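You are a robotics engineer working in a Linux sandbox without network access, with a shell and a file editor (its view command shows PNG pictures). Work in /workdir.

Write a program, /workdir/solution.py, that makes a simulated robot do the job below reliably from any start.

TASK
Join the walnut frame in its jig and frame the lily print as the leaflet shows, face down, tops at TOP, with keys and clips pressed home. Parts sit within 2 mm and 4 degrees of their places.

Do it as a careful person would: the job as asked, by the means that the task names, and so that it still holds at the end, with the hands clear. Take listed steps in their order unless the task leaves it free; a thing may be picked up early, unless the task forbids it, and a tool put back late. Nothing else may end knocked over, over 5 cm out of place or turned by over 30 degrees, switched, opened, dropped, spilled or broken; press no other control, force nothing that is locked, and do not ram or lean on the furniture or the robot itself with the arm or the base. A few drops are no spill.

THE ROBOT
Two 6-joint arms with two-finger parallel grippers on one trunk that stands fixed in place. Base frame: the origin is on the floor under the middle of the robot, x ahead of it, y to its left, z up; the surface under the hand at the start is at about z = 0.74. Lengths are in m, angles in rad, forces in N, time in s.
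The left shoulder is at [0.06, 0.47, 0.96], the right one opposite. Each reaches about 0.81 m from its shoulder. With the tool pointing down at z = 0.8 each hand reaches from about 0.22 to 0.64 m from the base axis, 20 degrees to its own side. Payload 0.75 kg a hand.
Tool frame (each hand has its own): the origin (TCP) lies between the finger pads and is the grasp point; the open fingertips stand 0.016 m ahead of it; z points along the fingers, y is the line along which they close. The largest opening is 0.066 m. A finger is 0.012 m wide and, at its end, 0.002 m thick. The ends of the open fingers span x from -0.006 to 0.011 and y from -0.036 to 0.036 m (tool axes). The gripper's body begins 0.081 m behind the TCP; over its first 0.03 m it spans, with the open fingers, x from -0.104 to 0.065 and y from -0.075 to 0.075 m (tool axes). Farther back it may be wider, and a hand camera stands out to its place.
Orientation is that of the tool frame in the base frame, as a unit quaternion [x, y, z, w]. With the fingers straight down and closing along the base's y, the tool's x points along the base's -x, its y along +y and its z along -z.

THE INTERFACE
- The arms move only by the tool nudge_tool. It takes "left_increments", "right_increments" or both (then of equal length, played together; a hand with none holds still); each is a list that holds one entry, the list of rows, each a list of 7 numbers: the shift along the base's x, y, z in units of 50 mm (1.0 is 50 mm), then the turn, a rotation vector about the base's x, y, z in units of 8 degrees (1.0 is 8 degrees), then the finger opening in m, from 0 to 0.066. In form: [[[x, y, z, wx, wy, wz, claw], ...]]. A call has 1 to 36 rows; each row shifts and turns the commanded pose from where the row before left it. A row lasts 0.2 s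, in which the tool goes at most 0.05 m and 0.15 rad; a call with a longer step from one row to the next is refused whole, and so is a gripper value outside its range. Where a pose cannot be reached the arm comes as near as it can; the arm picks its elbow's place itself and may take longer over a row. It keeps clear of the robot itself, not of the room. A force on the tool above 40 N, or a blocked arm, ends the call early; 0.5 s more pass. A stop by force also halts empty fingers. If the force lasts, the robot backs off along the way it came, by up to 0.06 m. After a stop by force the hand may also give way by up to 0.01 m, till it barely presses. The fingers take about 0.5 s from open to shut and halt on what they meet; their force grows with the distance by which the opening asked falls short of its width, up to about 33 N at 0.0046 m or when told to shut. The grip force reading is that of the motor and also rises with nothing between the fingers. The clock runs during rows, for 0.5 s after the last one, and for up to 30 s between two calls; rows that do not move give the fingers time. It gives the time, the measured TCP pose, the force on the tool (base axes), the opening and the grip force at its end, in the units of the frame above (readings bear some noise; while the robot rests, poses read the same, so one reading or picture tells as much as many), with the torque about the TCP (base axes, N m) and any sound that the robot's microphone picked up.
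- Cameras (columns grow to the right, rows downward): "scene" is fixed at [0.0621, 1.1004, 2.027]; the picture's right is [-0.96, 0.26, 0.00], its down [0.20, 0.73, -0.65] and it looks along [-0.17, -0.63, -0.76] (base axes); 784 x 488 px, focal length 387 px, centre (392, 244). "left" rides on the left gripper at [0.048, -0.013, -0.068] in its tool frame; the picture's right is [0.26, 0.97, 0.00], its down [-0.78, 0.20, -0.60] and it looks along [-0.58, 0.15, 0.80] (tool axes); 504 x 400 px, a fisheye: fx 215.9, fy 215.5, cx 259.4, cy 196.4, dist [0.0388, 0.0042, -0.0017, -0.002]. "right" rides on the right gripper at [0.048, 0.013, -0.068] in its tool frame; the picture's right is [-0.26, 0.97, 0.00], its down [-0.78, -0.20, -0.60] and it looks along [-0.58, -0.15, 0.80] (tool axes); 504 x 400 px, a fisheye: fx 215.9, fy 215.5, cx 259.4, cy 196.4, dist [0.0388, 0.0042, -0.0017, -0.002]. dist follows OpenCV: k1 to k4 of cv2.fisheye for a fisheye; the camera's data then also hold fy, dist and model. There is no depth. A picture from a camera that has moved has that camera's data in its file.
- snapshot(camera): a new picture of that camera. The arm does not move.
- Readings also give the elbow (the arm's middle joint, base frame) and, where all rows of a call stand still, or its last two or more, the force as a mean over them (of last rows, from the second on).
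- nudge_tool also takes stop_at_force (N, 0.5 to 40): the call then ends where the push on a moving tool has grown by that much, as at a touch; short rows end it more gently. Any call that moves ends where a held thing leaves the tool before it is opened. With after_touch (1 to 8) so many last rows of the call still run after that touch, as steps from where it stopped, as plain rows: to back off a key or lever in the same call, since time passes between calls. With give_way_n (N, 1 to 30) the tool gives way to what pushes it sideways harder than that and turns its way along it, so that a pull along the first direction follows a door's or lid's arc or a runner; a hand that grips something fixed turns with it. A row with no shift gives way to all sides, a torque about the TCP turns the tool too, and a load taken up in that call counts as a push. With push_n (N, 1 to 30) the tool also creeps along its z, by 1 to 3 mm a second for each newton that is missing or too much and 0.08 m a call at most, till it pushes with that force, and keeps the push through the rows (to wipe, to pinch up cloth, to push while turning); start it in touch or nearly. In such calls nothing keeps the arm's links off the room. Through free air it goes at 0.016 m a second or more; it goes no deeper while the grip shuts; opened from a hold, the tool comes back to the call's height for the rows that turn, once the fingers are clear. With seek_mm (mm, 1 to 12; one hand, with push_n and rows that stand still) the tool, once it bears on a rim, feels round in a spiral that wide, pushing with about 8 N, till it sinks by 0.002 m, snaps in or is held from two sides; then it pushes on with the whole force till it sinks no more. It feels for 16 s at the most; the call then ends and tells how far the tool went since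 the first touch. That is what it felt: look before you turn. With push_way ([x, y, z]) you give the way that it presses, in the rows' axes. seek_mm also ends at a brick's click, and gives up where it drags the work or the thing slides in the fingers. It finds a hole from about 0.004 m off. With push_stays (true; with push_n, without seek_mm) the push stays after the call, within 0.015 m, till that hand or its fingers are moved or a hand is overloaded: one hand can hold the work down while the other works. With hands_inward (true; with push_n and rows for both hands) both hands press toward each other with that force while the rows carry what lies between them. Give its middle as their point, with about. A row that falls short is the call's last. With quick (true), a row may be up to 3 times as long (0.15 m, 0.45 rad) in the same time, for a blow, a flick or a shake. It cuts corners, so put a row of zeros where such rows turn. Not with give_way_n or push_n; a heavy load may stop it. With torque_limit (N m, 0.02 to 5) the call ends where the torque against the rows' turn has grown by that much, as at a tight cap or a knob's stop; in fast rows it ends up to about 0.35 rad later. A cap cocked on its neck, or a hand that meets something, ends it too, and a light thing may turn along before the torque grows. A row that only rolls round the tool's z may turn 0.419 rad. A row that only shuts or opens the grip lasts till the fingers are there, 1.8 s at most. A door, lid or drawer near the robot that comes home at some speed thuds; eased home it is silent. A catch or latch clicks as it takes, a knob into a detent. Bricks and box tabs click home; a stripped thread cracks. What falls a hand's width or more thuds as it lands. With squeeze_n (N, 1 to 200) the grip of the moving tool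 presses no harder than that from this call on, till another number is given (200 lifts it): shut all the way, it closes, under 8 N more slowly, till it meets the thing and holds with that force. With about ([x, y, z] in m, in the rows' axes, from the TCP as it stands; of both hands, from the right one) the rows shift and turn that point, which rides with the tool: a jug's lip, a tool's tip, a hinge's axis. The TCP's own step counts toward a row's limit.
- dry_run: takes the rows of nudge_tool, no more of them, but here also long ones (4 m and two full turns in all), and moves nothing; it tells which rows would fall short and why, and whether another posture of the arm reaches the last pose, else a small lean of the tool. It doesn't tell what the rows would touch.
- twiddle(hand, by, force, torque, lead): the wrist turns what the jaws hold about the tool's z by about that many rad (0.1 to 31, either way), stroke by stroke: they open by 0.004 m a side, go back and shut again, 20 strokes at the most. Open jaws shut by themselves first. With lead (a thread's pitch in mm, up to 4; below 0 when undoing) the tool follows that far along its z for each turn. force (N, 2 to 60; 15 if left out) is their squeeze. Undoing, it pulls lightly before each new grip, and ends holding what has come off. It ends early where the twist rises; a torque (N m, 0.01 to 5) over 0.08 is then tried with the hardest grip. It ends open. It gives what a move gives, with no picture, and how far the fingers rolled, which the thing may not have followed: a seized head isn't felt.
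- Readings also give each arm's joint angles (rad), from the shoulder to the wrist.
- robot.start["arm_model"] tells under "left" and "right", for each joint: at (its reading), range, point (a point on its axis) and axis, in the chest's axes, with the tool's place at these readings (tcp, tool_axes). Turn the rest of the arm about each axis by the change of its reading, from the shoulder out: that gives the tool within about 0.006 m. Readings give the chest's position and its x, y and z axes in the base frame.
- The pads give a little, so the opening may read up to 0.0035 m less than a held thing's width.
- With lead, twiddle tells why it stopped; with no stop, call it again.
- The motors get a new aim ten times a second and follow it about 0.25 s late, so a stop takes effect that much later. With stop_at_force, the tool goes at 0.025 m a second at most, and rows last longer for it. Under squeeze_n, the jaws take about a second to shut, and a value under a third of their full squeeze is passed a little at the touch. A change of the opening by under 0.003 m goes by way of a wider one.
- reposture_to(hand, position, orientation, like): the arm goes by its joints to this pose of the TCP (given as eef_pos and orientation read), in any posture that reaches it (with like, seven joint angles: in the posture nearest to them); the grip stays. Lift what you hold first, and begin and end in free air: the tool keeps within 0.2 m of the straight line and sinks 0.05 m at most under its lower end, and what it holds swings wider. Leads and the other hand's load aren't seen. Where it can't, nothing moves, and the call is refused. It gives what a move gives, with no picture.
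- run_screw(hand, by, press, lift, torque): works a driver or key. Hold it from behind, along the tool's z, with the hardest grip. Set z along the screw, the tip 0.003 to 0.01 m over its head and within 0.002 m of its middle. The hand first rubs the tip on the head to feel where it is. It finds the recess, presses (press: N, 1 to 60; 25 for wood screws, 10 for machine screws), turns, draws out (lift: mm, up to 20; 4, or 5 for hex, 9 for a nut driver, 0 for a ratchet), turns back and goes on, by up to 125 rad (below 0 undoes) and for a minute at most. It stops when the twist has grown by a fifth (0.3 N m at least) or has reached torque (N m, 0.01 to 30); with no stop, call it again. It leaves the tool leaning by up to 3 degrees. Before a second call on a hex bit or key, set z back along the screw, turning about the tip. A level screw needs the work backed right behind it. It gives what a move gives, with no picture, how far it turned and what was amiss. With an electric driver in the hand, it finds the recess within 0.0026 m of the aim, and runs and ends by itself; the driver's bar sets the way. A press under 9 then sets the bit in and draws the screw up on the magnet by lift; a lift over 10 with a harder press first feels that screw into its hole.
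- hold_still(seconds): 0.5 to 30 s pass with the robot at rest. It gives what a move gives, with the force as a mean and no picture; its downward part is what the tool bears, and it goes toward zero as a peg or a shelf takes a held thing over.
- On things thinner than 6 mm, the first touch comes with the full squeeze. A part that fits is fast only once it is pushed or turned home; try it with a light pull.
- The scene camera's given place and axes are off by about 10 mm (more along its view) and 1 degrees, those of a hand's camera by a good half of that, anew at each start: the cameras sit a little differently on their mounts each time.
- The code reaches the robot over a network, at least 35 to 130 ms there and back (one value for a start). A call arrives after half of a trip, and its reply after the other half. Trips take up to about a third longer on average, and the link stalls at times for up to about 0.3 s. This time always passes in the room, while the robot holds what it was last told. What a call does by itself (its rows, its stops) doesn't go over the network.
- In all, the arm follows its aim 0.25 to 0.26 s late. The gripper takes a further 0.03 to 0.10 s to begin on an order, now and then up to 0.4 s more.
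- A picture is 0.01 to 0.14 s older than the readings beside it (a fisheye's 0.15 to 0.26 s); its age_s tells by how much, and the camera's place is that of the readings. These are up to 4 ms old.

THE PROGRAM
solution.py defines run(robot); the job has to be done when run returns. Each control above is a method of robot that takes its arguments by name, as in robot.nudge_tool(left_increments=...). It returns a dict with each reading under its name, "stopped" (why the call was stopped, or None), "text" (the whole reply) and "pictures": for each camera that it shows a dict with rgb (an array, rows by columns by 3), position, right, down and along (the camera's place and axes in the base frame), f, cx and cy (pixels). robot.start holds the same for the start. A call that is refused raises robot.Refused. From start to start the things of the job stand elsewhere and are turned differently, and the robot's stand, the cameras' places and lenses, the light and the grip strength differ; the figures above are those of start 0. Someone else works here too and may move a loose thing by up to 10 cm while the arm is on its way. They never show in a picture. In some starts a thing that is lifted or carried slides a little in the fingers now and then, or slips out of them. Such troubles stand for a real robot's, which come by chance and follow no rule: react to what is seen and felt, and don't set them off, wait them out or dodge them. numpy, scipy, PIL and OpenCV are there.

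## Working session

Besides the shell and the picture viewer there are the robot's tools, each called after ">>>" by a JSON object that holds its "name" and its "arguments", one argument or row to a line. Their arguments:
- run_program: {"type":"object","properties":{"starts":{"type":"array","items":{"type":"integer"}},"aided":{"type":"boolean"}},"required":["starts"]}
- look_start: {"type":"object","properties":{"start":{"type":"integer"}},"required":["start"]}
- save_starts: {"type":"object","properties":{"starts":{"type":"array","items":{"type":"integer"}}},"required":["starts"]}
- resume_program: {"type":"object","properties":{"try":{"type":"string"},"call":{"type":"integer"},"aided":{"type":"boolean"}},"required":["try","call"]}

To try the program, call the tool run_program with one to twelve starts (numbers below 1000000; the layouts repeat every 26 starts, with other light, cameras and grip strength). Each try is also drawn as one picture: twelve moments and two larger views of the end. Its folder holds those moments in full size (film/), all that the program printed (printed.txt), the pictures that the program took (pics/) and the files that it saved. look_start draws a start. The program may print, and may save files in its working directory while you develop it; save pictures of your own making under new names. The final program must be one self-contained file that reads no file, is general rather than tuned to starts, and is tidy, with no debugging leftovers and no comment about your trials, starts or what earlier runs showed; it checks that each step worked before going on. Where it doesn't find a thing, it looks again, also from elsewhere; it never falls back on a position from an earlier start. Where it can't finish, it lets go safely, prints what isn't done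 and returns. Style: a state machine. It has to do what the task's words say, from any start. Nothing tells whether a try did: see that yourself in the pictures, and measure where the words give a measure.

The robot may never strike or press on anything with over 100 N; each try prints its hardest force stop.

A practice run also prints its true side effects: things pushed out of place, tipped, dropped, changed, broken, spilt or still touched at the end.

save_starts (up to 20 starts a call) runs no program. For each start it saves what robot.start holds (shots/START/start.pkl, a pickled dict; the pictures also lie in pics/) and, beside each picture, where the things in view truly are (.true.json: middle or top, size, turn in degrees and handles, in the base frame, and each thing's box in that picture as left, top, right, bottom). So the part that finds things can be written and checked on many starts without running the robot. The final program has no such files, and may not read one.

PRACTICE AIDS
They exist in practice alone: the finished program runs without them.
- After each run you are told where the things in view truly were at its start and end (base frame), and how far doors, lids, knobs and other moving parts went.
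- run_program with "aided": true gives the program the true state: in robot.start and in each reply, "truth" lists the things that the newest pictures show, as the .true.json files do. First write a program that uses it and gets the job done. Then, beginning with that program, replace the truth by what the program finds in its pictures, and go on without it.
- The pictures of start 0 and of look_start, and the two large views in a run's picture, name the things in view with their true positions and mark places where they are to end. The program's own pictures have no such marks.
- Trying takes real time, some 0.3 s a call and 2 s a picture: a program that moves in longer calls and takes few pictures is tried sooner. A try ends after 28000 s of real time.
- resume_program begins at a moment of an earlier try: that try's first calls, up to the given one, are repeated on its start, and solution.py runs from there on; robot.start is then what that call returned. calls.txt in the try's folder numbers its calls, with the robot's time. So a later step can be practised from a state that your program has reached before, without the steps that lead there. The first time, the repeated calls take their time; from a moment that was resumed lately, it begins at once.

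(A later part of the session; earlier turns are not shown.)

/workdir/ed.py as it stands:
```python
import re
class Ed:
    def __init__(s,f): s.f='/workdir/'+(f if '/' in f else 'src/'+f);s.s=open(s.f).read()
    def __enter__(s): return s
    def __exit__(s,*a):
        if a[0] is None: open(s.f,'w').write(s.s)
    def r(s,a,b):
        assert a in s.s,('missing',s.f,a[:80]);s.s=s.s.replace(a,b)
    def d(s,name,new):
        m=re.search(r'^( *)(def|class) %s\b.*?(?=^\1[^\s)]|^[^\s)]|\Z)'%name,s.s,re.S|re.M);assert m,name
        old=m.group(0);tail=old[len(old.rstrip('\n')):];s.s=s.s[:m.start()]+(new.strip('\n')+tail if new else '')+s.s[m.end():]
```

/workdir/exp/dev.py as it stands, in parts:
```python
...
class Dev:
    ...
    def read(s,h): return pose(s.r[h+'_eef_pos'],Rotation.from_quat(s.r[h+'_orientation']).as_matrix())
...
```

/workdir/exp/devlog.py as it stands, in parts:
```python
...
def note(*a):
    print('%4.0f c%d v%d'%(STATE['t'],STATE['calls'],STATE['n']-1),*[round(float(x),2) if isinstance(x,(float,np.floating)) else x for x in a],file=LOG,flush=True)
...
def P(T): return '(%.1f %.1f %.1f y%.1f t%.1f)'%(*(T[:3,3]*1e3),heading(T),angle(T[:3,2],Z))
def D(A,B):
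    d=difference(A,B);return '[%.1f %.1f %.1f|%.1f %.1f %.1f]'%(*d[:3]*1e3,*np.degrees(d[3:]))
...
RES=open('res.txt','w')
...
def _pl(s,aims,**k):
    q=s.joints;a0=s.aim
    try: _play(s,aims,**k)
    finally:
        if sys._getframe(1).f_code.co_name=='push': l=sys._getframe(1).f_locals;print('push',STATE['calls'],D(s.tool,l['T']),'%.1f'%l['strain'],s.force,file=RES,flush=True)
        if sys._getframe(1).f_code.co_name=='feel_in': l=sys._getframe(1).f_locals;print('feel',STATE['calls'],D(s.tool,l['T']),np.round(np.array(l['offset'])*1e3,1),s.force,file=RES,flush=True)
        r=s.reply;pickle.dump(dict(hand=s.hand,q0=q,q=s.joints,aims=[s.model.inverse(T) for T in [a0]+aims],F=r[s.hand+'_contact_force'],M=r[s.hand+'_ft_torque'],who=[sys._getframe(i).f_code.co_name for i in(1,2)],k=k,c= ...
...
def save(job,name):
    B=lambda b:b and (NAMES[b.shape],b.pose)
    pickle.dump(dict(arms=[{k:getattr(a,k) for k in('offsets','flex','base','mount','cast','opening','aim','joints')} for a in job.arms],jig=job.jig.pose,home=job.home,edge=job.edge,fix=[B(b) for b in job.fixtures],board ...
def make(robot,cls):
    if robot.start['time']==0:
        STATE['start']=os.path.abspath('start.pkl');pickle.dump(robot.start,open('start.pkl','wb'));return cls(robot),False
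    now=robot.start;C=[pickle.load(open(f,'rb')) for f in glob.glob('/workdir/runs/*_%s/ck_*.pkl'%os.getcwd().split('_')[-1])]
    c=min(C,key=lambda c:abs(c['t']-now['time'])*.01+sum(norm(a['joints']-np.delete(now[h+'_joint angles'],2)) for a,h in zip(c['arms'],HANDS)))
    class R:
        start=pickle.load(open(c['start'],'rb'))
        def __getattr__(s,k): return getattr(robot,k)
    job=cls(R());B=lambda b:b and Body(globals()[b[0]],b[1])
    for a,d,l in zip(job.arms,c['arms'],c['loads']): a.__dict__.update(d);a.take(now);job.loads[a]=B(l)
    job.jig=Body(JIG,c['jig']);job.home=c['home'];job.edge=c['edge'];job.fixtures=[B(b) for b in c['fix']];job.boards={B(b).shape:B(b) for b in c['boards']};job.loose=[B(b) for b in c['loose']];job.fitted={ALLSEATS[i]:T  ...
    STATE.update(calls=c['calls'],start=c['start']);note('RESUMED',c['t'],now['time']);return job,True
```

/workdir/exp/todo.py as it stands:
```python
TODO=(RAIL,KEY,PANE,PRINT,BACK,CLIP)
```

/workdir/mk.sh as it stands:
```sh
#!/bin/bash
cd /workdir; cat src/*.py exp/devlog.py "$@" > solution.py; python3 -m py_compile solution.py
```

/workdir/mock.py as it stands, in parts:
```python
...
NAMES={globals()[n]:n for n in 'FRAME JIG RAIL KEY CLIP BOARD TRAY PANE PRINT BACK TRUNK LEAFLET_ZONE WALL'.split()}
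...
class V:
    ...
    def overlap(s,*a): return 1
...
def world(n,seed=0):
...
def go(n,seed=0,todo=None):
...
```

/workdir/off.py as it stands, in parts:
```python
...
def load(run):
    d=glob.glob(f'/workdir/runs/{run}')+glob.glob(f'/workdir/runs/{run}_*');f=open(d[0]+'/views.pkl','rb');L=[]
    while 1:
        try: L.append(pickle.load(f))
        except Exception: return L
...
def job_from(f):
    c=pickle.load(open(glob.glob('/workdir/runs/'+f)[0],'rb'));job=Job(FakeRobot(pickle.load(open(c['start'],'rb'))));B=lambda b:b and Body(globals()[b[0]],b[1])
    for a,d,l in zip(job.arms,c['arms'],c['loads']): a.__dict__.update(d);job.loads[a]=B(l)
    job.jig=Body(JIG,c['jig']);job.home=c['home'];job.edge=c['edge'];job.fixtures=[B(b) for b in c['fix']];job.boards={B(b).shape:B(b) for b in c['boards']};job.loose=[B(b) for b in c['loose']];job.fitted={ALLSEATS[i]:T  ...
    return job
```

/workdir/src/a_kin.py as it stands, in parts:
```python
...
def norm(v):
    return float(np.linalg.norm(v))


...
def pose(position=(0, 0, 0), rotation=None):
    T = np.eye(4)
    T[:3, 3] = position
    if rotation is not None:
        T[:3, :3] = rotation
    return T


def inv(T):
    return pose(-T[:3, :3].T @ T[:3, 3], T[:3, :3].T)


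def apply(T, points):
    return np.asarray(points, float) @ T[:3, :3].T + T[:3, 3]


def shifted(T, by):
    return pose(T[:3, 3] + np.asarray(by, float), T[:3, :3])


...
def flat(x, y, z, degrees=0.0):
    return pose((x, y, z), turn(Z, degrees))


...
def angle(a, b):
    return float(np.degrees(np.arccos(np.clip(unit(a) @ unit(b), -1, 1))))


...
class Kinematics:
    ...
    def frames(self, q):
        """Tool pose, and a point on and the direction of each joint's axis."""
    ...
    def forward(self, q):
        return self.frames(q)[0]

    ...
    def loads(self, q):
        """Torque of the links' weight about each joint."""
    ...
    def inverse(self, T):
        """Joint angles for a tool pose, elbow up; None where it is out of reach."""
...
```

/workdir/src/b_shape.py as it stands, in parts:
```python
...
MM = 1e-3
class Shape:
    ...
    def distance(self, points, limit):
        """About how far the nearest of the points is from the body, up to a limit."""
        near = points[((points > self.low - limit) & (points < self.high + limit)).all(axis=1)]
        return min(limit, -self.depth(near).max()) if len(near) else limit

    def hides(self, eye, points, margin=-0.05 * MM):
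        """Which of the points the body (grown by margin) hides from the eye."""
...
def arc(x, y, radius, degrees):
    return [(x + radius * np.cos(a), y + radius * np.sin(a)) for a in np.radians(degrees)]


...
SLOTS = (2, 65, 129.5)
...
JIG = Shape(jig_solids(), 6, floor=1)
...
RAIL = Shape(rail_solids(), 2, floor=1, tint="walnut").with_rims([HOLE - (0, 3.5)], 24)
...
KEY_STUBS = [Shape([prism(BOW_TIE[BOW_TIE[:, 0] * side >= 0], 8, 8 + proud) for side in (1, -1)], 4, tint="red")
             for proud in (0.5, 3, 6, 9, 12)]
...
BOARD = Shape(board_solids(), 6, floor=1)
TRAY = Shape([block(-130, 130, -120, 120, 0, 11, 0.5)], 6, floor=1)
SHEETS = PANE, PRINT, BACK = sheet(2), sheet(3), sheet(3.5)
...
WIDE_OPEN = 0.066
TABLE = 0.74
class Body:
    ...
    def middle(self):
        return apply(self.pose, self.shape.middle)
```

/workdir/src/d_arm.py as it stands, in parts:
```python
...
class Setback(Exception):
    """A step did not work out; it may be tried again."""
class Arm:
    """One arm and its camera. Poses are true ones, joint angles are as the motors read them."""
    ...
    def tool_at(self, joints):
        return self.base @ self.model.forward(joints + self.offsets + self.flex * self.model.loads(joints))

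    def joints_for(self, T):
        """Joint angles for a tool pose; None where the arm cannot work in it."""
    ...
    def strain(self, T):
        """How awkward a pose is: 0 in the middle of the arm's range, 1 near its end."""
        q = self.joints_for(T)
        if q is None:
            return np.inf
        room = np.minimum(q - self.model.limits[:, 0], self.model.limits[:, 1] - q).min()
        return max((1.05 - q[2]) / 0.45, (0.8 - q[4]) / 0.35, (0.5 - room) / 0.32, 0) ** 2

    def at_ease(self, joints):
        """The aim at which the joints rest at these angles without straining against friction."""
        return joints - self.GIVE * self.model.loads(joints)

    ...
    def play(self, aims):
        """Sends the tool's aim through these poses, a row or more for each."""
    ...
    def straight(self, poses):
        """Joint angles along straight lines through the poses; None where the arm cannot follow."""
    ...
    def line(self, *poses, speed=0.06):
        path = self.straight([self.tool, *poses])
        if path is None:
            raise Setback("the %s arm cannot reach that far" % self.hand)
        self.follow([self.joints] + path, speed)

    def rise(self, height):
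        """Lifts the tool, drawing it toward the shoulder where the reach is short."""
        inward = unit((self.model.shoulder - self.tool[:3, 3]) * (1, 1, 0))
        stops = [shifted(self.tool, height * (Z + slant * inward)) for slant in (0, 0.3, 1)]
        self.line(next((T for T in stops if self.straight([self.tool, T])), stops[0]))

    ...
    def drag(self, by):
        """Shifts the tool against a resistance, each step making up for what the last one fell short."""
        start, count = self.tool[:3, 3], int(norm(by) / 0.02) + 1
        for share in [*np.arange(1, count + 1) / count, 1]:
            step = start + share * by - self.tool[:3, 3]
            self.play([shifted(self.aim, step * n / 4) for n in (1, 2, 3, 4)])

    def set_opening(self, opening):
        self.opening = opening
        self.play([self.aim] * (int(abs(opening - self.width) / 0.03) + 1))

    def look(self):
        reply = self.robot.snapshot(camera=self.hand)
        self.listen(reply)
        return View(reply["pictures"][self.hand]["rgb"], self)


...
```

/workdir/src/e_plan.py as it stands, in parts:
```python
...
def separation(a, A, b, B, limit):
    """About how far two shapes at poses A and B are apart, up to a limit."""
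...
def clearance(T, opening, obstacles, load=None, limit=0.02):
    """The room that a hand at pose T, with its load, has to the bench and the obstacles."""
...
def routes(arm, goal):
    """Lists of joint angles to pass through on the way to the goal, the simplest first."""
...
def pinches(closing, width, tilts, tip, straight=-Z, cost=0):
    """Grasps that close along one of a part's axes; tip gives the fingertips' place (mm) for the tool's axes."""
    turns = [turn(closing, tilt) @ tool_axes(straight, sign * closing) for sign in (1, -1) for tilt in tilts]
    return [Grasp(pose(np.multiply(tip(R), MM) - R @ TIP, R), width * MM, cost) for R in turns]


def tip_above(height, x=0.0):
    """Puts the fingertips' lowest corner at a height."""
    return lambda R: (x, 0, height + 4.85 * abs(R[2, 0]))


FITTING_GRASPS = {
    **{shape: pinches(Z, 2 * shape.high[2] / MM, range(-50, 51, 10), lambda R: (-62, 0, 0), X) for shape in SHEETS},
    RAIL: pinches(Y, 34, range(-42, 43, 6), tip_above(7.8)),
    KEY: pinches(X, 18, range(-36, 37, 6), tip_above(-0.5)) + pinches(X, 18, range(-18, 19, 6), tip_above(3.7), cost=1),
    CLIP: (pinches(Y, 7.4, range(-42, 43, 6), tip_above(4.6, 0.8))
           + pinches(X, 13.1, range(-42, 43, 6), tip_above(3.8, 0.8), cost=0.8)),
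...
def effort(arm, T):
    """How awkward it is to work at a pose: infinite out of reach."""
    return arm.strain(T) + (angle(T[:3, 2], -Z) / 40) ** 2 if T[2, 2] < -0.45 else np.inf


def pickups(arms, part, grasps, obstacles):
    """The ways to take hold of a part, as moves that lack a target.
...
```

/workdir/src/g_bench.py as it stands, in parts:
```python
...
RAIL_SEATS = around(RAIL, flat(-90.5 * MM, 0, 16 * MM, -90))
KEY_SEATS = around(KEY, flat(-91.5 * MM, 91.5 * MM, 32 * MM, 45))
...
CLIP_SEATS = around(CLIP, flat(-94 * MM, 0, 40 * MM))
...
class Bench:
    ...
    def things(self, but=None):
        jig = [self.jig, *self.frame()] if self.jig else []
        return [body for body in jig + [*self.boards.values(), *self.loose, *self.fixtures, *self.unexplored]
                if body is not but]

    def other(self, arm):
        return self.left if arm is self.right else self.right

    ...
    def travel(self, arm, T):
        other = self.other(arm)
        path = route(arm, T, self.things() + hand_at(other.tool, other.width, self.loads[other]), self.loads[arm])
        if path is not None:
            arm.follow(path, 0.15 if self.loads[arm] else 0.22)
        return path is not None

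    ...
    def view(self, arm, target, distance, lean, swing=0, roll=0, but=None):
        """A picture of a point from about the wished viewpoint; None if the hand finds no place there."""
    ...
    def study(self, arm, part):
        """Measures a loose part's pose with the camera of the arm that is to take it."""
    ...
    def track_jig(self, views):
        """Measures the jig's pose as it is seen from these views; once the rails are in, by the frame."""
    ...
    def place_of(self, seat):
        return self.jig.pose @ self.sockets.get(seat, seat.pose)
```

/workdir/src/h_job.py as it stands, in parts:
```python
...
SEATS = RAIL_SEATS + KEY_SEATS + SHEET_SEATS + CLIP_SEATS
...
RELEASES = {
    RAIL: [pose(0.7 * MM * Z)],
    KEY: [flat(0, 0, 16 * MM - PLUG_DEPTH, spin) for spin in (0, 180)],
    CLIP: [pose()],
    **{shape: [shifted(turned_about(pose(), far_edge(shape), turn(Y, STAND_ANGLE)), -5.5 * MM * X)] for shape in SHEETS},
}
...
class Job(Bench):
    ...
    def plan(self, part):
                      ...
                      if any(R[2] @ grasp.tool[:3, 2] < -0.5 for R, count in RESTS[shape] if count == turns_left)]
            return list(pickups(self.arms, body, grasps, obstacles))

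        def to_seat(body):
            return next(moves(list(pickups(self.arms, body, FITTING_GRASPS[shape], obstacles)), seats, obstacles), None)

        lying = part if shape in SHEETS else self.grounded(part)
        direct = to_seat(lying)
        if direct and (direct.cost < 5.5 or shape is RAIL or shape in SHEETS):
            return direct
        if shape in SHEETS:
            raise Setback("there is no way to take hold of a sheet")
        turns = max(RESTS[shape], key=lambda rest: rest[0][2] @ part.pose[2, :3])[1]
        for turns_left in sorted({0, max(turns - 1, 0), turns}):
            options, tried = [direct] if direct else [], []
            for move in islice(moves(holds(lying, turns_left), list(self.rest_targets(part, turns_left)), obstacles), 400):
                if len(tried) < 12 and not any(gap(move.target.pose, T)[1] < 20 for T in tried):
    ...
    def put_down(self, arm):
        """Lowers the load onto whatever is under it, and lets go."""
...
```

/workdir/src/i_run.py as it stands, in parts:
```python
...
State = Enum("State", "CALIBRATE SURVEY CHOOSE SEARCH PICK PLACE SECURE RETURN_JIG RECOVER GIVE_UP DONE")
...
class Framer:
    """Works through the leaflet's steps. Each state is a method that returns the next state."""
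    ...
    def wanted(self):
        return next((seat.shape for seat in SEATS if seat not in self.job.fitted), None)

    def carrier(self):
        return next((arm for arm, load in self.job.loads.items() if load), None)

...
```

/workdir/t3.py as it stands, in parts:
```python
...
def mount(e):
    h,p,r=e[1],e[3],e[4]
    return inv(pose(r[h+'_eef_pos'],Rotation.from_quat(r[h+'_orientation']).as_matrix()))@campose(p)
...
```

```bash
cd /workdir; cat > t48.py <<'E'
from ed import *
with Ed('h_job.py') as e:
    e.r('''    def push_jig_back(self):''','''    def draw_board(self):
        """Draws the sheet board a little nearer by the ribs of its first slot, with all that is on it."""
        arm, board = self.left, self.boards[BOARD]
        T = min((board.pose @ grasp.tool for grasp in RIB_GRASPS
                 if clearance(board.pose @ grasp.tool, 0.045, self.things(board)) > 0.01),
                key=lambda T: effort(arm, T), default=None)
        if T is None:
            raise Setback("there is no way to take hold of the sheet board")
        arm.opening = 0.045
        self.go(arm, backed(T, 0.04))
        arm.line(T, speed=0.04)
        arm.set_opening(0)
        start = arm.tool
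        arm.drag(-0.04 * X)
        for body in [board] + [body for body in self.loose if separation(*body, *board, 4 * MM) < 4 * MM]:
            body.pose = shifted(body.pose, (arm.tool - start)[:3, 3] * (1, 1, 0))
        arm.relax()
        arm.set_opening(0.045)
        arm.rise(0.04)

    def push_jig_back(self):''')
with Ed('e_plan.py') as e:
    e.r('''

def backed(T, distance):''','''RIB_GRASPS = pinches(X, 20, range(-30, 31, 10), tip_above(18, SLOTS[0]))


def backed(T, distance):''')
with Ed('d_arm.py') as e:
    e.r('''    def reset_aim(self):''','''    def relax(self):
        """Takes the strain out of the joints."""
        self.play([self.model.forward(self.at_ease(self.joints))])

    def reset_aim(self):''')
with Ed('i_run.py') as e:
    e.r('SEARCH PICK','SEARCH DRAW_BOARD PICK')
    e.r('self.snapped = False','self.snapped = self.board_drawn = False')
    e.r('''        return State.PICK if self.part and not self.job.lost else State.SEARCH
''','''        if not self.part or self.job.lost:
            return State.SEARCH
        far = self.part.shape is BACK and self.part.middle[0] > 0.645
        return State.DRAW_BOARD if far and not self.board_drawn else State.PICK

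    def draw_board(self):
        self.job.left.opening = WIDE_OPEN
        self.job.study(self.job.left, self.part)
        self.board_drawn = True
        self.job.draw_board()
        return State.CHOOSE
''')
E
PYTHONPATH=. python3 t48.py; grep -n "RIB_GRASPS" -B4 -A3 src/e_plan.py; cat off.py | head -30; export OMP_NUM_THREADS=1; (python3 mock.py 6 v > m1.txt 2>&1 &  python3 mock.py 5 7 > m2.txt 2>&1; wait); cut -c1-170 m1.txt | head -30; cat m2.txt
```

```text
126-          + pinches(Z, 16, range(0, 360, 9), lambda R: R[:, 2], straight=X)),
127-    CLIP: (pinches(X, 13.1, (-58, -54, -50, 50, 54, 58), lambda R: (0.8, -R[1, 2], 7))
128-           + pinches(X, 30.7, range(90, 271, 9), lambda R: (8.45, 0, 1) + 3 * R[:, 2])),
129-}
130:RIB_GRASPS = pinches(X, 20, range(-30, 31, 10), tip_above(18, SLOTS[0]))
131-
132-
133-def backed(T, distance):
# offline helpers on the new code
import pickle,glob,json,time,sys,os
for f in sorted(glob.glob('/workdir/src/*.py')): exec(compile(open(f).read(),f,'exec'))
np.set_printoptions(precision=2,suppress=True,linewidth=200)
class FakeRobot:
    def __init__(s,start): s.start=start
def up(rgb,sc,g=1): return cv2.resize(np.ascontiguousarray((255*(rgb[:,:,::-1]/255.)**g).astype(np.uint8)),None,fx=sc,fy=sc,interpolation=cv2.INTER_CUBIC if sc>=1 else cv2.INTER_AREA)
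def grid(ims,cols,f='v/a.png'):
    ims=list(ims)
    while len(ims)%cols: ims.append(ims[0]*0)
    cv2.imwrite('/workdir/'+f,np.vstack([np.hstack(ims[i:i+cols]) for i in range(0,len(ims),cols)]))
def draw(v,bodies,sc=1,size=None,at=None,g=.8,text=''):
    im=up(v.rgb,sc,g)
    for i,(S,T) in enumerate(bodies):
        _,uv,_,ol=v.edge_points(S,T)
        for p in (uv+.5)*sc-.5: cv2.circle(im,tuple(np.round(p*16).astype(int)),10 if sc>1.5 else 4,[(0,255,0),(255,255,0),(255,0,255),(255,0,0)][i%4],-1,cv2.LINE_AA,4)
    if size:
        c=(v.pixels(apply(bodies[0][1],bodies[0][0].middle) if at is None else at)+.5)*sc
        c=np.clip(c,0,[im.shape[1]-1,im.shape[0]-1])
        im=cv2.getRectSubPix(im,(size,size) if np.isscalar(size) else size,(float(round(c[0]))+.5,float(round(c[1]))+.5))
    if text: cv2.putText(im,str(text),(3,13),0,.45,(0,255,255))
    return im
def load(run):
    d=glob.glob(f'/workdir/runs/{run}')+glob.glob(f'/workdir/runs/{run}_*');f=open(d[0]+'/views.pkl','rb');L=[]
    while 1:
        try: L.append(pickle.load(f))
        except Exception: return L
_R=FakeRobot(pickle.load(open('/workdir/shots/4/start.pkl','rb')));_A={h:Arm(_R,h) for h in HANDS}
import copy
def view(e):
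   8 PLAN RAIL (626.0 -275.0 751.0 y2.0 t0.0) right cost 5.57 w 34/50 lean 6>6 seat (579.8 -386.7 751.0 y-178.0 t0.0) 0.8s
  41 PLAN RAIL (579.8 -386.7 751.0 y-178.0 t0.0) right cost 2.49 w 34/40 lean 12>12 seat 0 0.1s
  98 PLAN RAIL (628.0 -335.0 751.0 y2.0 t0.0) right cost 4.15 w 34/50 lean 18>18 seat (442.0 -16.0 763.3 y90.0 t0.0) 2.4s
 125 PLAN RAIL (442.0 -16.0 763.3 y90.0 t0.0) left cost 1.49 w 34/50 lean 18>18 seat 1 0.1s
 135 PLAN RAIL (442.0 -16.0 763.3 y90.0 t0.0) left cost 1.49 w 34/50 lean 18>18 seat 1 0.1s
 187 PLAN RAIL (623.0 -215.0 751.0 y2.0 t0.0) right cost 4.54 w 34/50 lean 30>30 seat 2 0.1s
 239 PLAN RAIL (555.0 -510.0 740.0 y-16.0 t0.0) right cost 0.38 w 34/50 lean 6>6 seat 3 0.1s
 285 PLAN KEY (420.0 324.0 759.0 y-180.0 t0.0) left cost 0.29 w 18/34 lean 0>0 seat 4 0.2s
 334 PLAN KEY (366.0 171.0 750.8 y-90.0 t90.0) left cost 4.75 w 16/32 lean 42>18 seat (442.0 19.0 769.3 y105.0 t90.0) 1.7s
 374 PLAN KEY (442.0 19.0 769.3 y105.0 t90.0) right cost 4.81 w 18/34 lean 45>45 seat (442.0 -51.0 771.3 y-90.0 t0.0) 1.4s
 410 PLAN KEY (442.0 -51.0 771.3 y-90.0 t0.0) right cost 0.64 w 18/34 lean 6>6 seat 7 0.2s
 464 PLAN KEY (425.0 421.0 748.0 y-172.0 t0.0) left cost 6.52 w 18/28 lean 18>18 seat (442.0 19.0 771.3 y165.0 t0.0) 3.9s
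 503 PLAN KEY (442.0 19.0 771.3 y165.0 t0.0) right cost 3.54 w 18/34 lean 18>18 seat 6 0.2s
 563 SETBACK there is no way to take hold of a part plan/_p/fetch
 574 SETBACK there is no way to take hold of a part plan/_p/fetch
 585 SETBACK there is no way to take hold of a part plan/_p/fetch
 596 SETBACK there is no way to take hold of a part plan/_p/fetch
 606 SETBACK there is no way to take hold of a part plan/_p/fetch
 617 SETBACK there is no way to take hold of a part plan/_p/fetch
 628 SETBACK there is no way to take hold of a part plan/_p/fetch
 639 SETBACK there is no way to take hold of a part plan/_p/fetch
6 done 7 641s cpu 53 r.r2r.r1r1r5r0k0k.k.k1k.k4 {'there is no way to take hold of a part plan/_p/fetch KEY(446.0 278.0 759.0 y-1.0 t0.0)': 8}
5 done 15 1183s cpu 40 r1r.r2r2r3r1k1k.k1k.k2k.k4p2p3b4c2c.c.c0c.c1c.c3 
7 done 15 1072s cpu 35 r2r2r2r0k0k.k1k.k1k.k3p2p3b4c1c3c.c1c.c2 
```

```bash
cd /workdir; cat > t49.py <<'E'
from mock import *
job=world(6)
print(job.left.model.shoulder,job.right.model.shoulder)
for s in RAIL_SEATS: job.fitted[s]=s.pose
for x,y in((.442,-.016),(.43,-.016),(.42,-.016),(.442,-.066),(.42,-.066),(.442,-.04),(.442,-.09),(.442,.02),(.42,.02),(.442,.05)):
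  job.jig.pose=flat(x,y,TABLE)
  out=[]
  for seat in KEY_SEATS+CLIP_SEATS:
    o=[]
    for arm in job.arms:
        c=[effort(arm,T) for rel in RELEASES[seat.shape] for g in FITTING_GRASPS[seat.shape] for T in [job.place_of(seat)@rel@g.tool] if effort(arm,T)<99 and arm.straight([shifted(T,.05*Z),T,backed(T,.03)]) and clearance(T,g.width+6*MM,job.things(),limit=MM)>.3*MM]
        o.append('%.1f'%min(c,default=9.9))
    out.append('/'.join(o))
  print(x,y,*out)
E
OMP_NUM_THREADS=1 python3 t49.py
```

```text
[0.06 0.47 0.96] [ 0.06 -0.47  0.96]
0.442 -0.016 0.0/9.9 9.9/9.9 9.9/1.5 9.9/0.0 0.1/0.0 0.1/1.6 2.8/1.8 2.5/0.0
0.43 -0.016 0.0/2.0 9.9/2.5 9.9/1.1 9.9/0.0 0.1/0.0 0.1/1.5 2.4/1.5 2.2/0.0
0.42 -0.016 0.0/1.6 9.9/2.3 9.9/0.8 9.9/0.0 0.1/0.0 0.0/1.3 2.0/1.3 2.0/0.0
0.442 -0.066 0.0/0.6 9.9/1.5 9.9/0.4 9.9/0.0 0.5/0.0 0.3/0.8 9.9/0.8 9.9/0.0
0.42 -0.066 0.0/0.4 9.9/1.3 9.9/0.2 9.9/0.0 0.4/0.0 0.2/0.6 9.9/0.6 9.9/0.0
0.442 -0.04 0.0/1.3 9.9/2.1 9.9/0.8 9.9/0.0 0.3/0.0 0.2/1.2 9.9/1.2 9.9/0.0
0.442 -0.09 0.1/0.3 9.9/1.2 9.9/0.2 9.9/0.0 0.7/0.0 0.5/0.6 9.9/0.6 9.9/0.0
0.442 0.02 0.0/9.9 1.5/9.9 9.9/9.9 2.3/0.0 0.0/0.2 0.0/2.6 1.7/2.8 1.6/0.1
0.42 0.02 0.0/9.9 0.8/9.9 2.2/9.9 1.5/0.0 0.0/0.1 0.0/2.1 1.3/2.0 1.2/0.0
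0.442 0.05 0.0/9.9 0.7/9.9 1.9/9.9 1.0/0.0 0.0/0.3 0.0/9.9 1.1/9.9 1.1/0.2
```

```bash
cd /workdir; cat > t48.py <<'E'
from ed import *
with Ed('h_job.py') as e:
    e.r('''        pull = self.jig.pose[0, 3] - max(0.42, self.edge + 0.112)
        if not self.fitted and pull > 0.015:
            arm.drag(MM * Z - pull * X)
            self.jig.pose = shifted(self.jig.pose, -pull * X)
''','''        pull = np.minimum((max(0.42, self.edge + 0.112), -0.045, np.inf) - self.jig.pose[:3, 3], 0)
        if any(separation(JIG, shifted(self.jig.pose, pull), *body, 4 * MM) < 4 * MM for body in self.things(self.jig)):
            pull[1] = 0
        if not self.fitted and norm(pull) > 0.015:
            arm.drag(MM * Z + pull)
            self.jig.pose = shifted(self.jig.pose, pull)
''')
    e.r("arm.drag((self.home - jig)[:3, 3] * (1, 1, 0) + 0.008 * X)","arm.drag((distance + 0.008) * X)")
    e.r("arm, jig = self.right, self.jig.pose\n","arm, jig = self.right, self.jig.pose\n        distance = (self.home - jig)[0, 3]\n")
    e.r("self.jig.pose = pose(self.home[:3, 3], jig[:3, :3])","self.jig.pose = shifted(jig, distance * X)")
with Ed('e_plan.py') as e:
    e.r("KEY: pinches(X, 18, range(-36, 37, 6)","KEY: pinches(X, 18, range(-42, 43, 6)")
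    e.r("RAIL: pinches(Y, 34, range(-42, 43, 6), tip_above(7.8)),","RAIL: pinches(Y, 34, range(-42, 43, 6), tip_above(7.8)),")
E
PYTHONPATH=. python3 t48.py; sed -n '/^RAIL\|^def rail/,+14p' src/b_shape.py | head -90; export OMP_NUM_THREADS=1; (python3 mock.py 11 v > m1.txt 2>&1 &  python3 mock.py 6 9 16 > m2.txt 2>&1; wait); cut -c1-170 m1.txt | sed -n 5,22p; cat m2.txt
```

```text
def rail_solids():
    """A rail along x, back up, lip toward +y, with a half dovetail in each mitre."""
    along, inward = np.array([-1, 1]) / 2 ** 0.5, np.array([-1, -1]) / 2 ** 0.5
    waist = [np.array([91.5, -1]) + s * 3.2 * along for s in (-1, 1)]
    tail = [np.array([91.5, -1]) + s * 6.4 * along + 9.2 * inward for s in (-1, 1)]
    outer, wall, lip = (107.5, -17), (80.5, 10), (73.5, 17)
    mirror = np.array([-1, 1])
    solids = [prism([outer, wall, wall * mirror, outer * mirror], 0, 8),
              prism([wall, lip, lip * mirror, wall * mirror], 0, 15),
              block(-tail[1][0], tail[1][0], -17, 10, 8, 24)]
    for side in (1, mirror):
        for outline in ([(tail[1][0], -17), (tail[0][0], -17), tail[0], tail[1]],
                        [(tail[0][0], -17), outer, waist[0], tail[0]],
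                        [tail[1], waist[1], wall, (tail[1][0], 10)]):
            solids.append(prism(np.array(outline) * side, 8, 24))
RAIL = Shape(rail_solids(), 2, floor=1, tint="walnut").with_rims([HOLE - (0, 3.5)], 24)
FRAME = Shape(frame_solids(), 4, floor=17, tint="walnut").with_rims(
    fourfold([HOLE + (94, 0), BOW_TIE @ turn(Z, 45)[:2, :2] + 91.5]), 40)
KEY = Shape(key_solids(), 1.2, tint="red")
KEY_STUBS = [Shape([prism(BOW_TIE[BOW_TIE[:, 0] * side >= 0], 8, 8 + proud) for side in (1, -1)], 4, tint="red")
             for proud in (0.5, 3, 6, 9, 12)]
CLIP = Shape(clip_solids(), 1.2, tint="brass")
SOCKETS = {KEY: Shape([[(x, y, 8) for x, y in BOW_TIE if x * side >= 0] + [(0, 0, 7)] for side in (1, -1)],
                      1, floor=7.999, tint="dark"),
           CLIP: Shape([[(x, y, 0) for x, y in HOLE] + [(0, 0, -1)]], 0.6, floor=-0.001, tint="dark")}
BOARD = Shape(board_solids(), 6, floor=1)
TRAY = Shape([block(-130, 130, -120, 120, 0, 11, 0.5)], 6, floor=1)
SHEETS = PANE, PRINT, BACK = sheet(2), sheet(3), sheet(3.5)
FINGERS = {side: Shape(finger_solids(side), 4) for side in (1, -1)}
PALM = Shape([block(-22, 22, -77, 77, -120, -80), block(-106, -22, -27, 27, -145, -96),
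 210 PLAN KEY (335.0 266.0 748.0 y-166.0 t0.0) left cost 2.74 w 18/24 lean 6>6 seat 4 0.3s
 262 PLAN KEY (395.0 397.0 748.0 y110.0 t180.0) left cost 5.72 w 18/34 lean 36>54 seat (420.0 -31.0 769.3 y0.0 t90.0) 1.3s
 276 SETBACK the left arm finds no way go/hover/set_down
 276 SETBACK the left arm finds no way go/hover/set_down
 276 SETBACK the left arm finds no way go/hover/set_down
 276 SETBACK the left arm finds no way go/hover/set_down
 293 PLAN KEY (307.0 206.0 748.0 y-132.0 t0.0) left cost 3.47 w 18/34 lean 18>18 seat (420.0 -31.0 771.3 y15.0 t0.0) 4.5s
 331 PLAN KEY (420.0 -31.0 771.3 y15.0 t0.0) right cost 0.75 w 18/34 lean 6>6 seat 7 0.3s
 385 PLAN KEY (321.0 153.0 750.8 y150.0 t90.0) left cost 4.95 w 16/32 lean 24>36 seat (420.0 -31.0 769.3 y165.0 t90.0) 1.0s
 421 PLAN KEY (420.0 -31.0 769.3 y165.0 t90.0) left cost 5.29 w 18/34 lean 45>45 seat (420.0 -66.0 771.3 y0.0 t0.0) 1.4s
 435 PLAN KEY (420.0 -31.0 769.3 y165.0 t90.0) left cost 5.29 w 18/34 lean 45>45 seat (420.0 -66.0 771.3 y0.0 t0.0) 1.4s
 476 PLAN KEY (420.0 -66.0 771.3 y0.0 t0.0) right cost 0.8 w 18/34 lean 6>6 seat 6 0.2s
 535 PLAN KEY (395.0 397.0 756.0 y110.0 t180.0) left cost 5.67 w 18/34 lean 36>54 seat (420.0 -31.0 769.3 y0.0 t90.0) 1.2s
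 548 SETBACK the left arm finds no way go/hover/set_down
 548 SETBACK the left arm finds no way go/hover/set_down
 548 SETBACK the left arm finds no way go/hover/set_down
 548 SETBACK the left arm finds no way go/hover/set_down
 566 PLAN KEY (395.0 397.0 756.0 y110.0 t180.0) left cost 5.67 w 18/34 lean 36>54 seat (420.0 -31.0 769.3 y0.0 t90.0) 1.2s
6 done 15 1179s cpu 38 r.r2r.r2r2r3r0k0k.k.k1k.k2k.k4p2p2b3c1c2c.c1c.c3 
9 done 3 228s cpu 6 r0r.r2r2 {'there is no way to take hold of a part plan/_p/fetch RAIL(514.4 -242.3 746.6 y175.0 t23.0)': 8}
16 done 15 1138s cpu 34 r1r4r3r4r0k0k.k1k.k2k.k4p2p3b4c1c2c.c1c.c3 {'the right arm cannot reach that far line/lower_rail/seat_rail': 2}
```

```bash
cd /workdir; cat > t49.py <<'E'
from mock import *
_route=off.route
def rt(arm,goal,obs,load=None):
    p=_route(arm,goal,obs,load)
    if p is None and sys._getframe(2).f_code.co_name=='go':
        q=arm.joints_for(goal);print('NOWAY',arm.hand,P(goal),q,arm.joints)
        if q is not None:
          for qq in(q,arm.joints):
            fa=np.linspace(*arm.model.frames(qq)[1][2:4],12);print(fa[[0,-1]].ravel(),[(NAMES.get(o.shape),round(d,3)) for o in obs for d in[o.shape.distance(apply(inv(o.pose),fa),.07)] if d<.07],clearance(arm.tool_at(qq),arm.width,obs,load))
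        sys.exit()
    return p
off.route=rt
_line=Arm.line
def ln(s,*poses,**k):
    if not s.straight([s.tool,*poses]): print('LINE',P(s.tool),s.joints,[(P(T),s.model.inverse(T)) for T in poses]);sys.exit()
    _line(s,*poses,**k)
Arm.line=ln
go(int(sys.argv[1]))
E
export OMP_NUM_THREADS=1; (python3 t49.py 11 & python3 t49.py 16; wait); cat t47.py
```

```text
LINE (433.5 24.5 815.5 y-0.0 t162.0) [ 0.99  1.12  0.55 -0.25  1.33 -2.1 ] [('(433.5 29.5 799.5 y0.0 t162.0)', array([ 1.01,  1.09,  0.66, -0.28,  1.23, -2.05]))]
NOWAY left (420.0 -19.0 822.5 y90.0 t126.0) [ 0.72  0.77  1.49  1.48  0.61 -1.96] [0.04 0.66 1.64 0.31 1.39 0.29]
[0.25 0.3  1.13 0.42 0.15 0.94] [] 0.02
[0.29 0.46 1.16 0.52 0.45 0.96] [] 0.014034918408616667
from mock import *
off.PATIENCE=2
for n,todo in((6,(RAIL,KEY)),(22,(RAIL,KEY)),(9,(RAIL,))):
    job,f=go(n,0,todo)
    for p in [b for b in job.loose if b.shape is todo[-1]]:
        ob=job.things(p);g=job.grounded(p);G=FITTING_GRASPS[p.shape]+TURNING_GRASPS[p.shape]
        H=list(pickups(job.arms,g,G,ob));R=list(job.rest_targets(p,0));M=list(islice(moves(H,R,ob),400))
        print(' ',P(g.pose),len(H),len(R),len(M),sorted((round(h.cost,1),round(h.grasp.width*1e3),round(angle((g.pose@h.grasp.tool)[:3,2],-Z))) for h in H)[:4],'free',len(list(pickups(job.arms,g,G,[]))),[NAMES.get(o.shape) for o in ob if not H and not list(pickups(job.arms,g,G,[o]))])
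```

```bash
cd /workdir; cat > t48.py <<'E'
from ed import *
with Ed('e_plan.py') as e:
    e.r("RAIL: pinches(Y, 34, range(-42, 43, 6), tip_above(7.8)),","""RAIL: (pinches(Y, 34, range(-42, 43, 6), tip_above(7.8))
           + pinches(Y, 27, range(-24, 25, 6), tip_above(17, 0, -3.5), cost=4)),""")
    e.r("def tip_above(height, x=0.0):","def tip_above(height, x=0.0, y=0.0):")
    e.r("lambda R: (x, 0, height","lambda R: (x, y, height")
    e.r("""    return arm.strain(T) + (angle(T[:3, 2], -Z) / 40) ** 2 if T[2, 2] < -0.45 else np.inf
""","""    strain = arm.strain(T) if T[2, 2] < -0.45 else np.inf
    return strain + strain ** 4 / 4 + (angle(T[:3, 2], -Z) / 40) ** 2
""")
    e.r("""    for _ in range(60):
        height""","""    for number in range(80):
        height""")
    e.r("""        middle = np.mean(ends""","""        if number % 2:
            ends = [q + chance.normal((0, -0.2, 0, 0, 0, 0), (0.1, 0.1, 0.1, 0.05, 0.05, 0))
                    for q in (arm.joints, arm.joints_for(goal))]
        middle = np.mean(ends""")
    e.r("""        if arm.joints_for(arm.tool_at(middle)) is not None:
""","""        if all(arm.joints_for(arm.tool_at(q)) is not None for q in (middle, *ends)):
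""")
E
PYTHONPATH=. python3 t48.py; export OMP_NUM_THREADS=1; (python3 mock.py 11 19 21 22 > m1.txt 2>&1 &  python3 mock.py 9 16 23 24 25 > m2.txt 2>&1; wait); cut -c1-330 m1.txt m2.txt
```

```text
Still running in the background as job /tmp/bash_jobs.1000/e3a463a43630 (pid 6679).
```

```bash
cd /workdir; cut -c1-330 m1.txt m2.txt; ps aux | grep mock | head -3
```

```text
11 done 15 1233s cpu 41 r0r3r3r0k3k.k.k0k.k1k.k.k.k3p2p2b3c1c.c.c0c.c1c.c2 
9 done 15 1087s cpu 41 r0r.r2r2r5k1k.k1k.k1k.k2p2p2b3c2c2c.c1c.c2 
16 done 15 1079s cpu 34 r1r6r7r0k0k.k1k.k2k.k4p2p3b4c1c2c.c1c.c3 
23 done 10 741s cpu 20 r1r4r3r0k0k.k1k.k2k.k4p2p3b12 {'there is no way to take hold of the sheet board draw_board/draw_board/run': 1, 'the left arm cannot reach that far line/stand_sheet/lay_sheet': 7}
24 done 15 1191s cpu 43 r2r.r2r2r.r5r0k0k.k1k.k6k.k8p2p2b9c.c.c0c1c1c.c5 {'there is no way to take hold of the sheet board draw_board/draw_board/run': 1}
25 done 15 1116s cpu 33 r1r9r4r0k0k.k1k.k2k.k5p1p1b3c1c1c.c.c0c.c3 
agent     6704  0.0  0.0   4320  2648 ?        S    20:54   0:00 grep mock
```

```bash
cd /workdir; sed -i 's/^import traceback,faulthandler$/import traceback,signal\ndef _al(*a): print("HANG",[(f.name,f.lineno) for f in traceback.extract_stack()[2:14]],flush=True);raise TimeoutError\nsignal.signal(signal.SIGALRM,_al)/; s/faulthandler.dump_traceback_later(int(os.environ.get("TMO",150)),exit=True)/signal.alarm(int(os.environ.get("TMO",150)))/' mock.py; export OMP_NUM_THREADS=1; TMO=30 python3 -u mock.py 19 | cut -c1-400
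```

```text
HANG [('run', 24), ('pick', 95), ('fetch', 347), ('study', 204), ('views', 98), ('<genexpr>', 98), ('view', 93), ('travel', 66), ('route', 98), ('<genexpr>', 98), ('free', 89), ('clearance', 34)]
19 File "/workdir/mock.py", line 3, in _al def _al(*a): print("HANG",[(f.name,f.lineno) for f in traceback.extract_stack()[2:14]],flush=True);raise TimeoutError ^^^^^^^^^^^^^^^^^^ TimeoutError
19 done 5 315s cpu 30 r0r1r1r0k1k.k. 
```

```bash
cd /workdir; cat > t49.py <<'E'
from mock import *
_route=off.route
def rt(arm,goal,obs,load=None):
    p=_route(arm,goal,obs,load)
    if p is None:
        q=arm.joints_for(goal);print('NOWAY',arm.hand,P(goal),q,arm.joints,P(arm.tool),len(list(routes(arm,goal))))
        if q is not None:
          for qq in(q,arm.joints):
            fa=np.linspace(*arm.model.frames(qq)[1][2:4],12);print(fa[[0,-1]].ravel(),[(NAMES.get(o.shape),round(d,3)) for o in obs for d in[o.shape.distance(apply(inv(o.pose),fa),.07)] if d<.07],clearance(arm.tool_at(qq),arm.opening,obs,load))
        os._exit(0)
    return p
off.route=rt
go(int(sys.argv[1]))
E
export OMP_NUM_THREADS=1; TMO=40 python3 -u t49.py 19
```

```text
NOWAY right (399.9 -131.7 823.7 y-171.4 t145.0) [ 0.97  0.44  1.96 -0.99  0.5   1.7 ] [ 1.16  0.61  1.96 -1.48  0.82  2.43] (384.5 -116.0 805.1 y-180.0 t126.0) 86
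[ 0.16 -0.32  1.21  0.28 -0.15  0.99] [] 0.02
[ 0.15 -0.27  1.17  0.21 -0.12  0.92] [('TRUNK', np.float64(0.038))] 0.012173326986687083
```

```bash
cd /workdir; cat > t48.py <<'E'
from ed import *
with Ed('e_plan.py') as e:
    e.r('''def viewpoint(arm''','''def forearm_room(arm, joints, obstacles):
    """The room that an arm has to the obstacles between its elbow and its wrist, up to 5 mm."""
    forearm = np.linspace(*arm.model.frames(joints)[1][2:4], 12)
    return min(other.shape.distance(apply(inv(other.pose), forearm), 0.05) for other in obstacles) - 0.045


def viewpoint(arm''')
    e.r('''    if end is None:
        return None
''','''    if end is None or forearm_room(arm, end, obstacles) < -0.01:
        return None
    tightest = min(forearm_room(arm, q, obstacles) for q in (arm.joints, end)) - 5 * MM
''')
    e.r('''        forearm = np.linspace(*arm.model.frames(q)[1][2:4], 12)
        return (clearance(T, opening, obstacles, load, max(needed, 0) + MM) >= needed
                and all(other.shape.distance(apply(inv(other.pose), forearm), 0.05) > 0.045 for other in obstacles))
''','''        return (clearance(T, opening, obstacles, load, max(needed, 0) + MM) >= needed
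                and forearm_room(arm, q, obstacles) > tightest)
''')
    e.r('''        if cost < np.inf and arm.straight([backed(T, 0.035), T, shifted(T, 0.04 * Z)]):
''','''        if (cost < np.inf and arm.straight([backed(T, 0.035), T, shifted(T, 0.04 * Z)])
                and forearm_room(arm, arm.joints_for(T), obstacles) > 0):
''')
    e.r('''                and move.arm.straight([shifted(T, 0.05 * Z), T, backed(T, 0.03)])):
''','''                and move.arm.straight([shifted(T, 0.05 * Z), T, backed(T, 0.03)])
                and forearm_room(move.arm, move.arm.joints_for(T), obstacles) > 0):
''')
    e.r("RIB_GRASPS = pinches(X, 20, range(-30, 31, 10), tip_above(18, SLOTS[0]))","""RIB_GRASPS = [grasp for y in (0, -20, 20, -40, 40)
              for grasp in pinches(X, 20, range(-30, 31, 10), tip_above(18, SLOTS[0], y), cost=abs(y) / 80)]""")
with Ed('g_bench.py') as e:
    e.r('''        for farther, steeper, aside in options:
            T = viewpoint(arm, target, distance + 0.015 * farther, lean + 8 * steeper, swing + 12 * aside, roll)
            eye = apply(T, arm.mount[:3, 3])
            if (arm.strain(T) < 1.3 and clearance(T, arm.opening, obstacles, self.loads[arm]) > 0.012
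                    and not (but and any(shape.hides(apply(inv(at), eye), apply(inv(at), [target])) for shape, at in screens))
                    and self.travel(arm, T)):
                return arm.look()
        return None
''','''        poses = (viewpoint(arm, target, distance + 0.015 * farther, lean + 8 * steeper, swing + 12 * aside, roll)
                 for farther, steeper, aside in options)

        def suits(T):
            eye = apply(T, arm.mount[:3, 3])
            return (arm.strain(T) < 1.3 and clearance(T, arm.opening, obstacles, self.loads[arm]) > 0.012
                    and forearm_room(arm, arm.joints_for(T), obstacles) > 0
                    and not (but and any(shape.hides(apply(inv(at), eye), apply(inv(at), [target])) for shape, at in screens)))

        return arm.look() if any(self.travel(arm, T) for T in islice(filter(suits, poses), 3)) else None
''')
with Ed('h_job.py') as e:
    e.r('''        T = min((board.pose @ grasp.tool for grasp in RIB_GRASPS
                 if clearance(board.pose @ grasp.tool, 0.045, self.things(board)) > 0.01),
                key=lambda T: effort(arm, T), default=None)
        if T is None:
            raise Setback("there is no way to take hold of the sheet board")
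        arm.opening = 0.045
''','''        move = min(pickups([arm], board, RIB_GRASPS, self.things(board)), key=lambda move: move.cost, default=None)
        if not move:
            raise Setback("there is no way to take hold of the sheet board")
        arm.opening, T = move.opening, board.pose @ move.approach
''')
    e.r("arm.set_opening(0.045)","arm.set_opening(move.opening)")
    e.r("        start = arm.tool\n        arm.drag(-0.04","        start, self.board_drawn = arm.tool, True\n        arm.drag(-0.04")
    e.r('''    """The handling of the parts."""
''','''    """The handling of the parts."""

    board_drawn = False
''')
with Ed('i_run.py') as e:
    e.r('self.snapped = self.board_drawn = False','self.snapped = False')
    e.r("far and not self.board_drawn else","far and not self.job.board_drawn and self.attempts < 3 else")
    e.r("        self.board_drawn = True\n","")
E
PYTHONPATH=. python3 t48.py; export OMP_NUM_THREADS=1; 
cat > t50.py <<'E'
from off import *
for run,vs in(('028_start0',(90,91,92)),('028_start3',(66,67,68)),('028_start4',(91,92,93))):
    L=load(run);job=job_from(run+'/ck_4.pkl')
    for n in vs:
        v=view(L[n]);v.arm=job.left if L[n]['hand']=='left' else job.right
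        try: job.track_jig([v])
        except Setback: print('nojig')
        t=L[n]['truth'];t=t.get('things',t) if isinstance(t,dict) else t
        print(run,n,[round(max(v.overlap(stub,job.place_of(seat)@pose((x,y,0))) for stub in KEY_STUBS for x,y in [(0,0)]+arc(0,0,1.5*MM,range(0,360,60))),2) for seat in KEY_SEATS[:1]],P(job.place_of(KEY_SEATS[0])),[x['centre'] for x in t if 'key' in x['name'] and x['centre'][2]>.77])
E
(timeout 200 python3 t50.py > m3.txt 2>&1; TMO=80 python3 mock.py 19 21 > m1.txt 2>&1 ) &  TMO=80 python3 mock.py 22 23 24 > m2.txt 2>&1; wait; cut -c1-330 m1.txt m2.txt m3.txt
```

```text
19 done 15 1141s cpu 29 r0r1r1r0k1k.k.k4k.k0k.k2p3p4b5c3c4c.c0c.c.c1 
21 done 15 1131s cpu 44 r1r3r3r0k1k.k1k.k1k.k3p2p2b3c1c.c.c0c.c1c.c2 
22 done 15 1089s cpu 39 r3r11r6r0k0k.k1k.k3k.k6p2p2b3c1c2c.c1c.c4 
23 done 15 1179s cpu 39 r1r4r3r0k0k.k1k.k2k.k4p2p3b4c.c.c0c1c.c1c.c3 
24 done 15 1208s cpu 47 r2r.r2r2r.r5r0k0k.k1k.k6k.k8p2p2b3c.c.c0c1c1c.c5 
028_start0 90 [0.14] (326.4 27.0 772.0 y42.7 t0.0) [[0.318, -0.155, 0.774], [0.327, 0.028, 0.774]]
028_start0 91 [0.06] (326.3 26.9 772.4 y42.8 t0.0) [[0.318, -0.155, 0.774]]
028_start0 92 [0.0] (325.8 26.0 771.6 y42.7 t0.0) [[0.318, -0.155, 0.774], [0.327, 0.028, 0.774]]
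028_start3 66 [0.82] (330.5 22.7 772.4 y43.2 t0.0) [[0.327, 0.023, 0.774]]
028_start3 67 [0.88] (327.9 23.6 772.1 y43.4 t0.0) [[0.327, 0.023, 0.774]]
028_start3 68 [0.89] (329.3 23.2 772.3 y43.6 t0.0) [[0.327, 0.023, 0.774]]
028_start4 91 [0.6] (332.9 88.8 772.5 y43.6 t0.0) [[0.329, 0.083, 0.789]]
028_start4 92 [0.57] (331.6 90.8 772.0 y43.6 t0.0) [[0.329, 0.083, 0.789]]
028_start4 93 [0.58] (332.1 88.6 772.4 y43.6 t0.0) [[0.329, 0.083, 0.789]]
```

```bash
cd /workdir; export OMP_NUM_THREADS=1; sed -i 's/KEY_SEATS\[:1\]/KEY_SEATS[::3]/; s/,(.028_start3.,(66,67,68)),(.028_start4.,(91,92,93))/,/' t50.py; cat > t49.py <<'E'
from mock import *
VERB[0]=1
for n in (22,25):
    job,f=go(n,0,(RAIL,));print(P(job.home),P(job.jig.pose),P(job.boards[TRAY].pose))
E
(timeout 100 python3 t50.py & timeout 100 python3 t49.py | cut -c1-120; wait)
```

```text
028_start0 90 [0.14, 0.87] (326.4 27.0 772.0 y42.7 t0.0) [[0.318, -0.155, 0.774], [0.327, 0.028, 0.774]]
028_start0 91 [0.06, 0.89] (326.3 26.9 772.4 y42.8 t0.0) [[0.318, -0.155, 0.774]]
028_start0 92 [0.0, 0.89] (325.8 26.0 771.6 y42.7 t0.0) [[0.318, -0.155, 0.774], [0.327, 0.028, 0.774]]
   8 PLAN RAIL (486.0 -232.0 751.0 y-1.0 t0.0) right cost 2.61 w 34/50 lean 18>18 seat 0 0.2s
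  68 PLAN RAIL (485.0 -352.0 751.0 y-1.0 t0.0) right cost 10.83 w 34/44 lean 36>36 seat 1 0.2s
 116 PLAN RAIL (486.0 -292.0 751.0 y-1.0 t0.0) right cost 6.36 w 34/50 lean 42>42 seat 2 0.2s
 167 PLAN RAIL (526.2 -455.5 748.6 y-174.4 t17.0) right cost 0.49 w 34/50 lean 17>6 seat 3 0.2s
22 done 4 221s cpu 2 r3r11r6r0 
(550.0 -16.0 740.0 y0.0 t0.0) (550.0 -45.0 740.0 y0.0 t0.0) (485.7 -316.0 740.0 y-1.0 t0.0)
   8 PLAN RAIL (472.0 -338.0 751.0 y-7.0 t0.0) right cost 0.67 w 34/50 lean 12>12 seat 0 0.2s
  68 PLAN RAIL (464.0 -397.0 751.0 y-7.0 t0.0) right cost 8.59 w 34/50 lean 36>36 seat 1 0.2s
 113 PLAN RAIL (479.0 -278.0 751.0 y-7.0 t0.0) right cost 4.36 w 34/50 lean 18>18 seat 2 0.2s
 162 PLAN RAIL (422.0 -492.0 740.0 y170.0 t0.0) right cost 0.35 w 34/50 lean 6>6 seat 3 0.1s
25 done 4 216s cpu 2 r1r9r4r0 
(500.0 -16.0 740.0 y0.0 t0.0) (500.0 -16.0 740.0 y0.0 t0.0) (475.0 -308.0 740.0 y-7.0 t0.0)
```

```bash
cd /workdir; cat > t48.py <<'E'
from ed import *
with Ed('h_job.py') as e:
    e.r("(direct.cost < 5.5 or shape is RAIL or shape in SHEETS)","(direct.cost < (8 if shape is RAIL else 5.5) or shape in SHEETS)")
s=open('exp/devlog.py').read()
a=s.index("        if sys._getframe(1).f_code.co_name=='feel_in'");b=s.index('\n',a)
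s=s[:a]+"        if sys._getframe(2).f_code.co_name=='step': l=sys._getframe(3).f_locals;print('feel',STATE['calls'],D(s.tool,l['T']),np.round(np.array(l['offset'])*1e3,1),s.force,file=RES,flush=True)"+s[b:]
s=s.replace("t=STATE['t'],calls=STATE['calls'],start","drawn=job.board_drawn,t=STATE['t'],calls=STATE['calls'],start").replace("job.unexplored=[]\n","job.unexplored=[];job.board_drawn=c.get('drawn')\n")
open('exp/devlog.py','w').write(s)
E
PYTHONPATH=. python3 t48.py
cat > exp/skip.py <<'E'

PATIENCE=7
_gu=Framer.give_up
def _skip(s):
    bad=next((x for x in s.job.fitted if x not in s.secured),None);S=s.wanted()
    if S is RAIL or STATE['t']>2000 or STATE.get('skips',0)>3 or s.job.unexplored or not(S or bad): return _gu(s)
    STATE['skips']=STATE.get('skips',0)+1;s.attempts=0;note('SKIP',NAMES[bad.shape if bad else S])
    if bad: s.secured.append(bad)
    else: SEATS[:]=[x for x in SEATS if x.shape is not S or x in s.job.fitted]
    if s.carrier(): s.job.put_down(s.carrier())
    return State.CHOOSE
Framer.give_up=_skip
_ch=Framer.choose
Framer.choose=lambda s:State.RETURN_JIG if STATE['t']>1900 else _ch(s)
E
./mk.sh exp/e12.py exp/skip.py exp/todo.py; TMO=60 python3 mock.py 22 | cut -c1-200
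```

```text
22 done 15 1140s cpu 42 r3r.r2r2r6r0k0k.k1k.k3k.k6p2p2b3c1c2c.c1c.c4 
```

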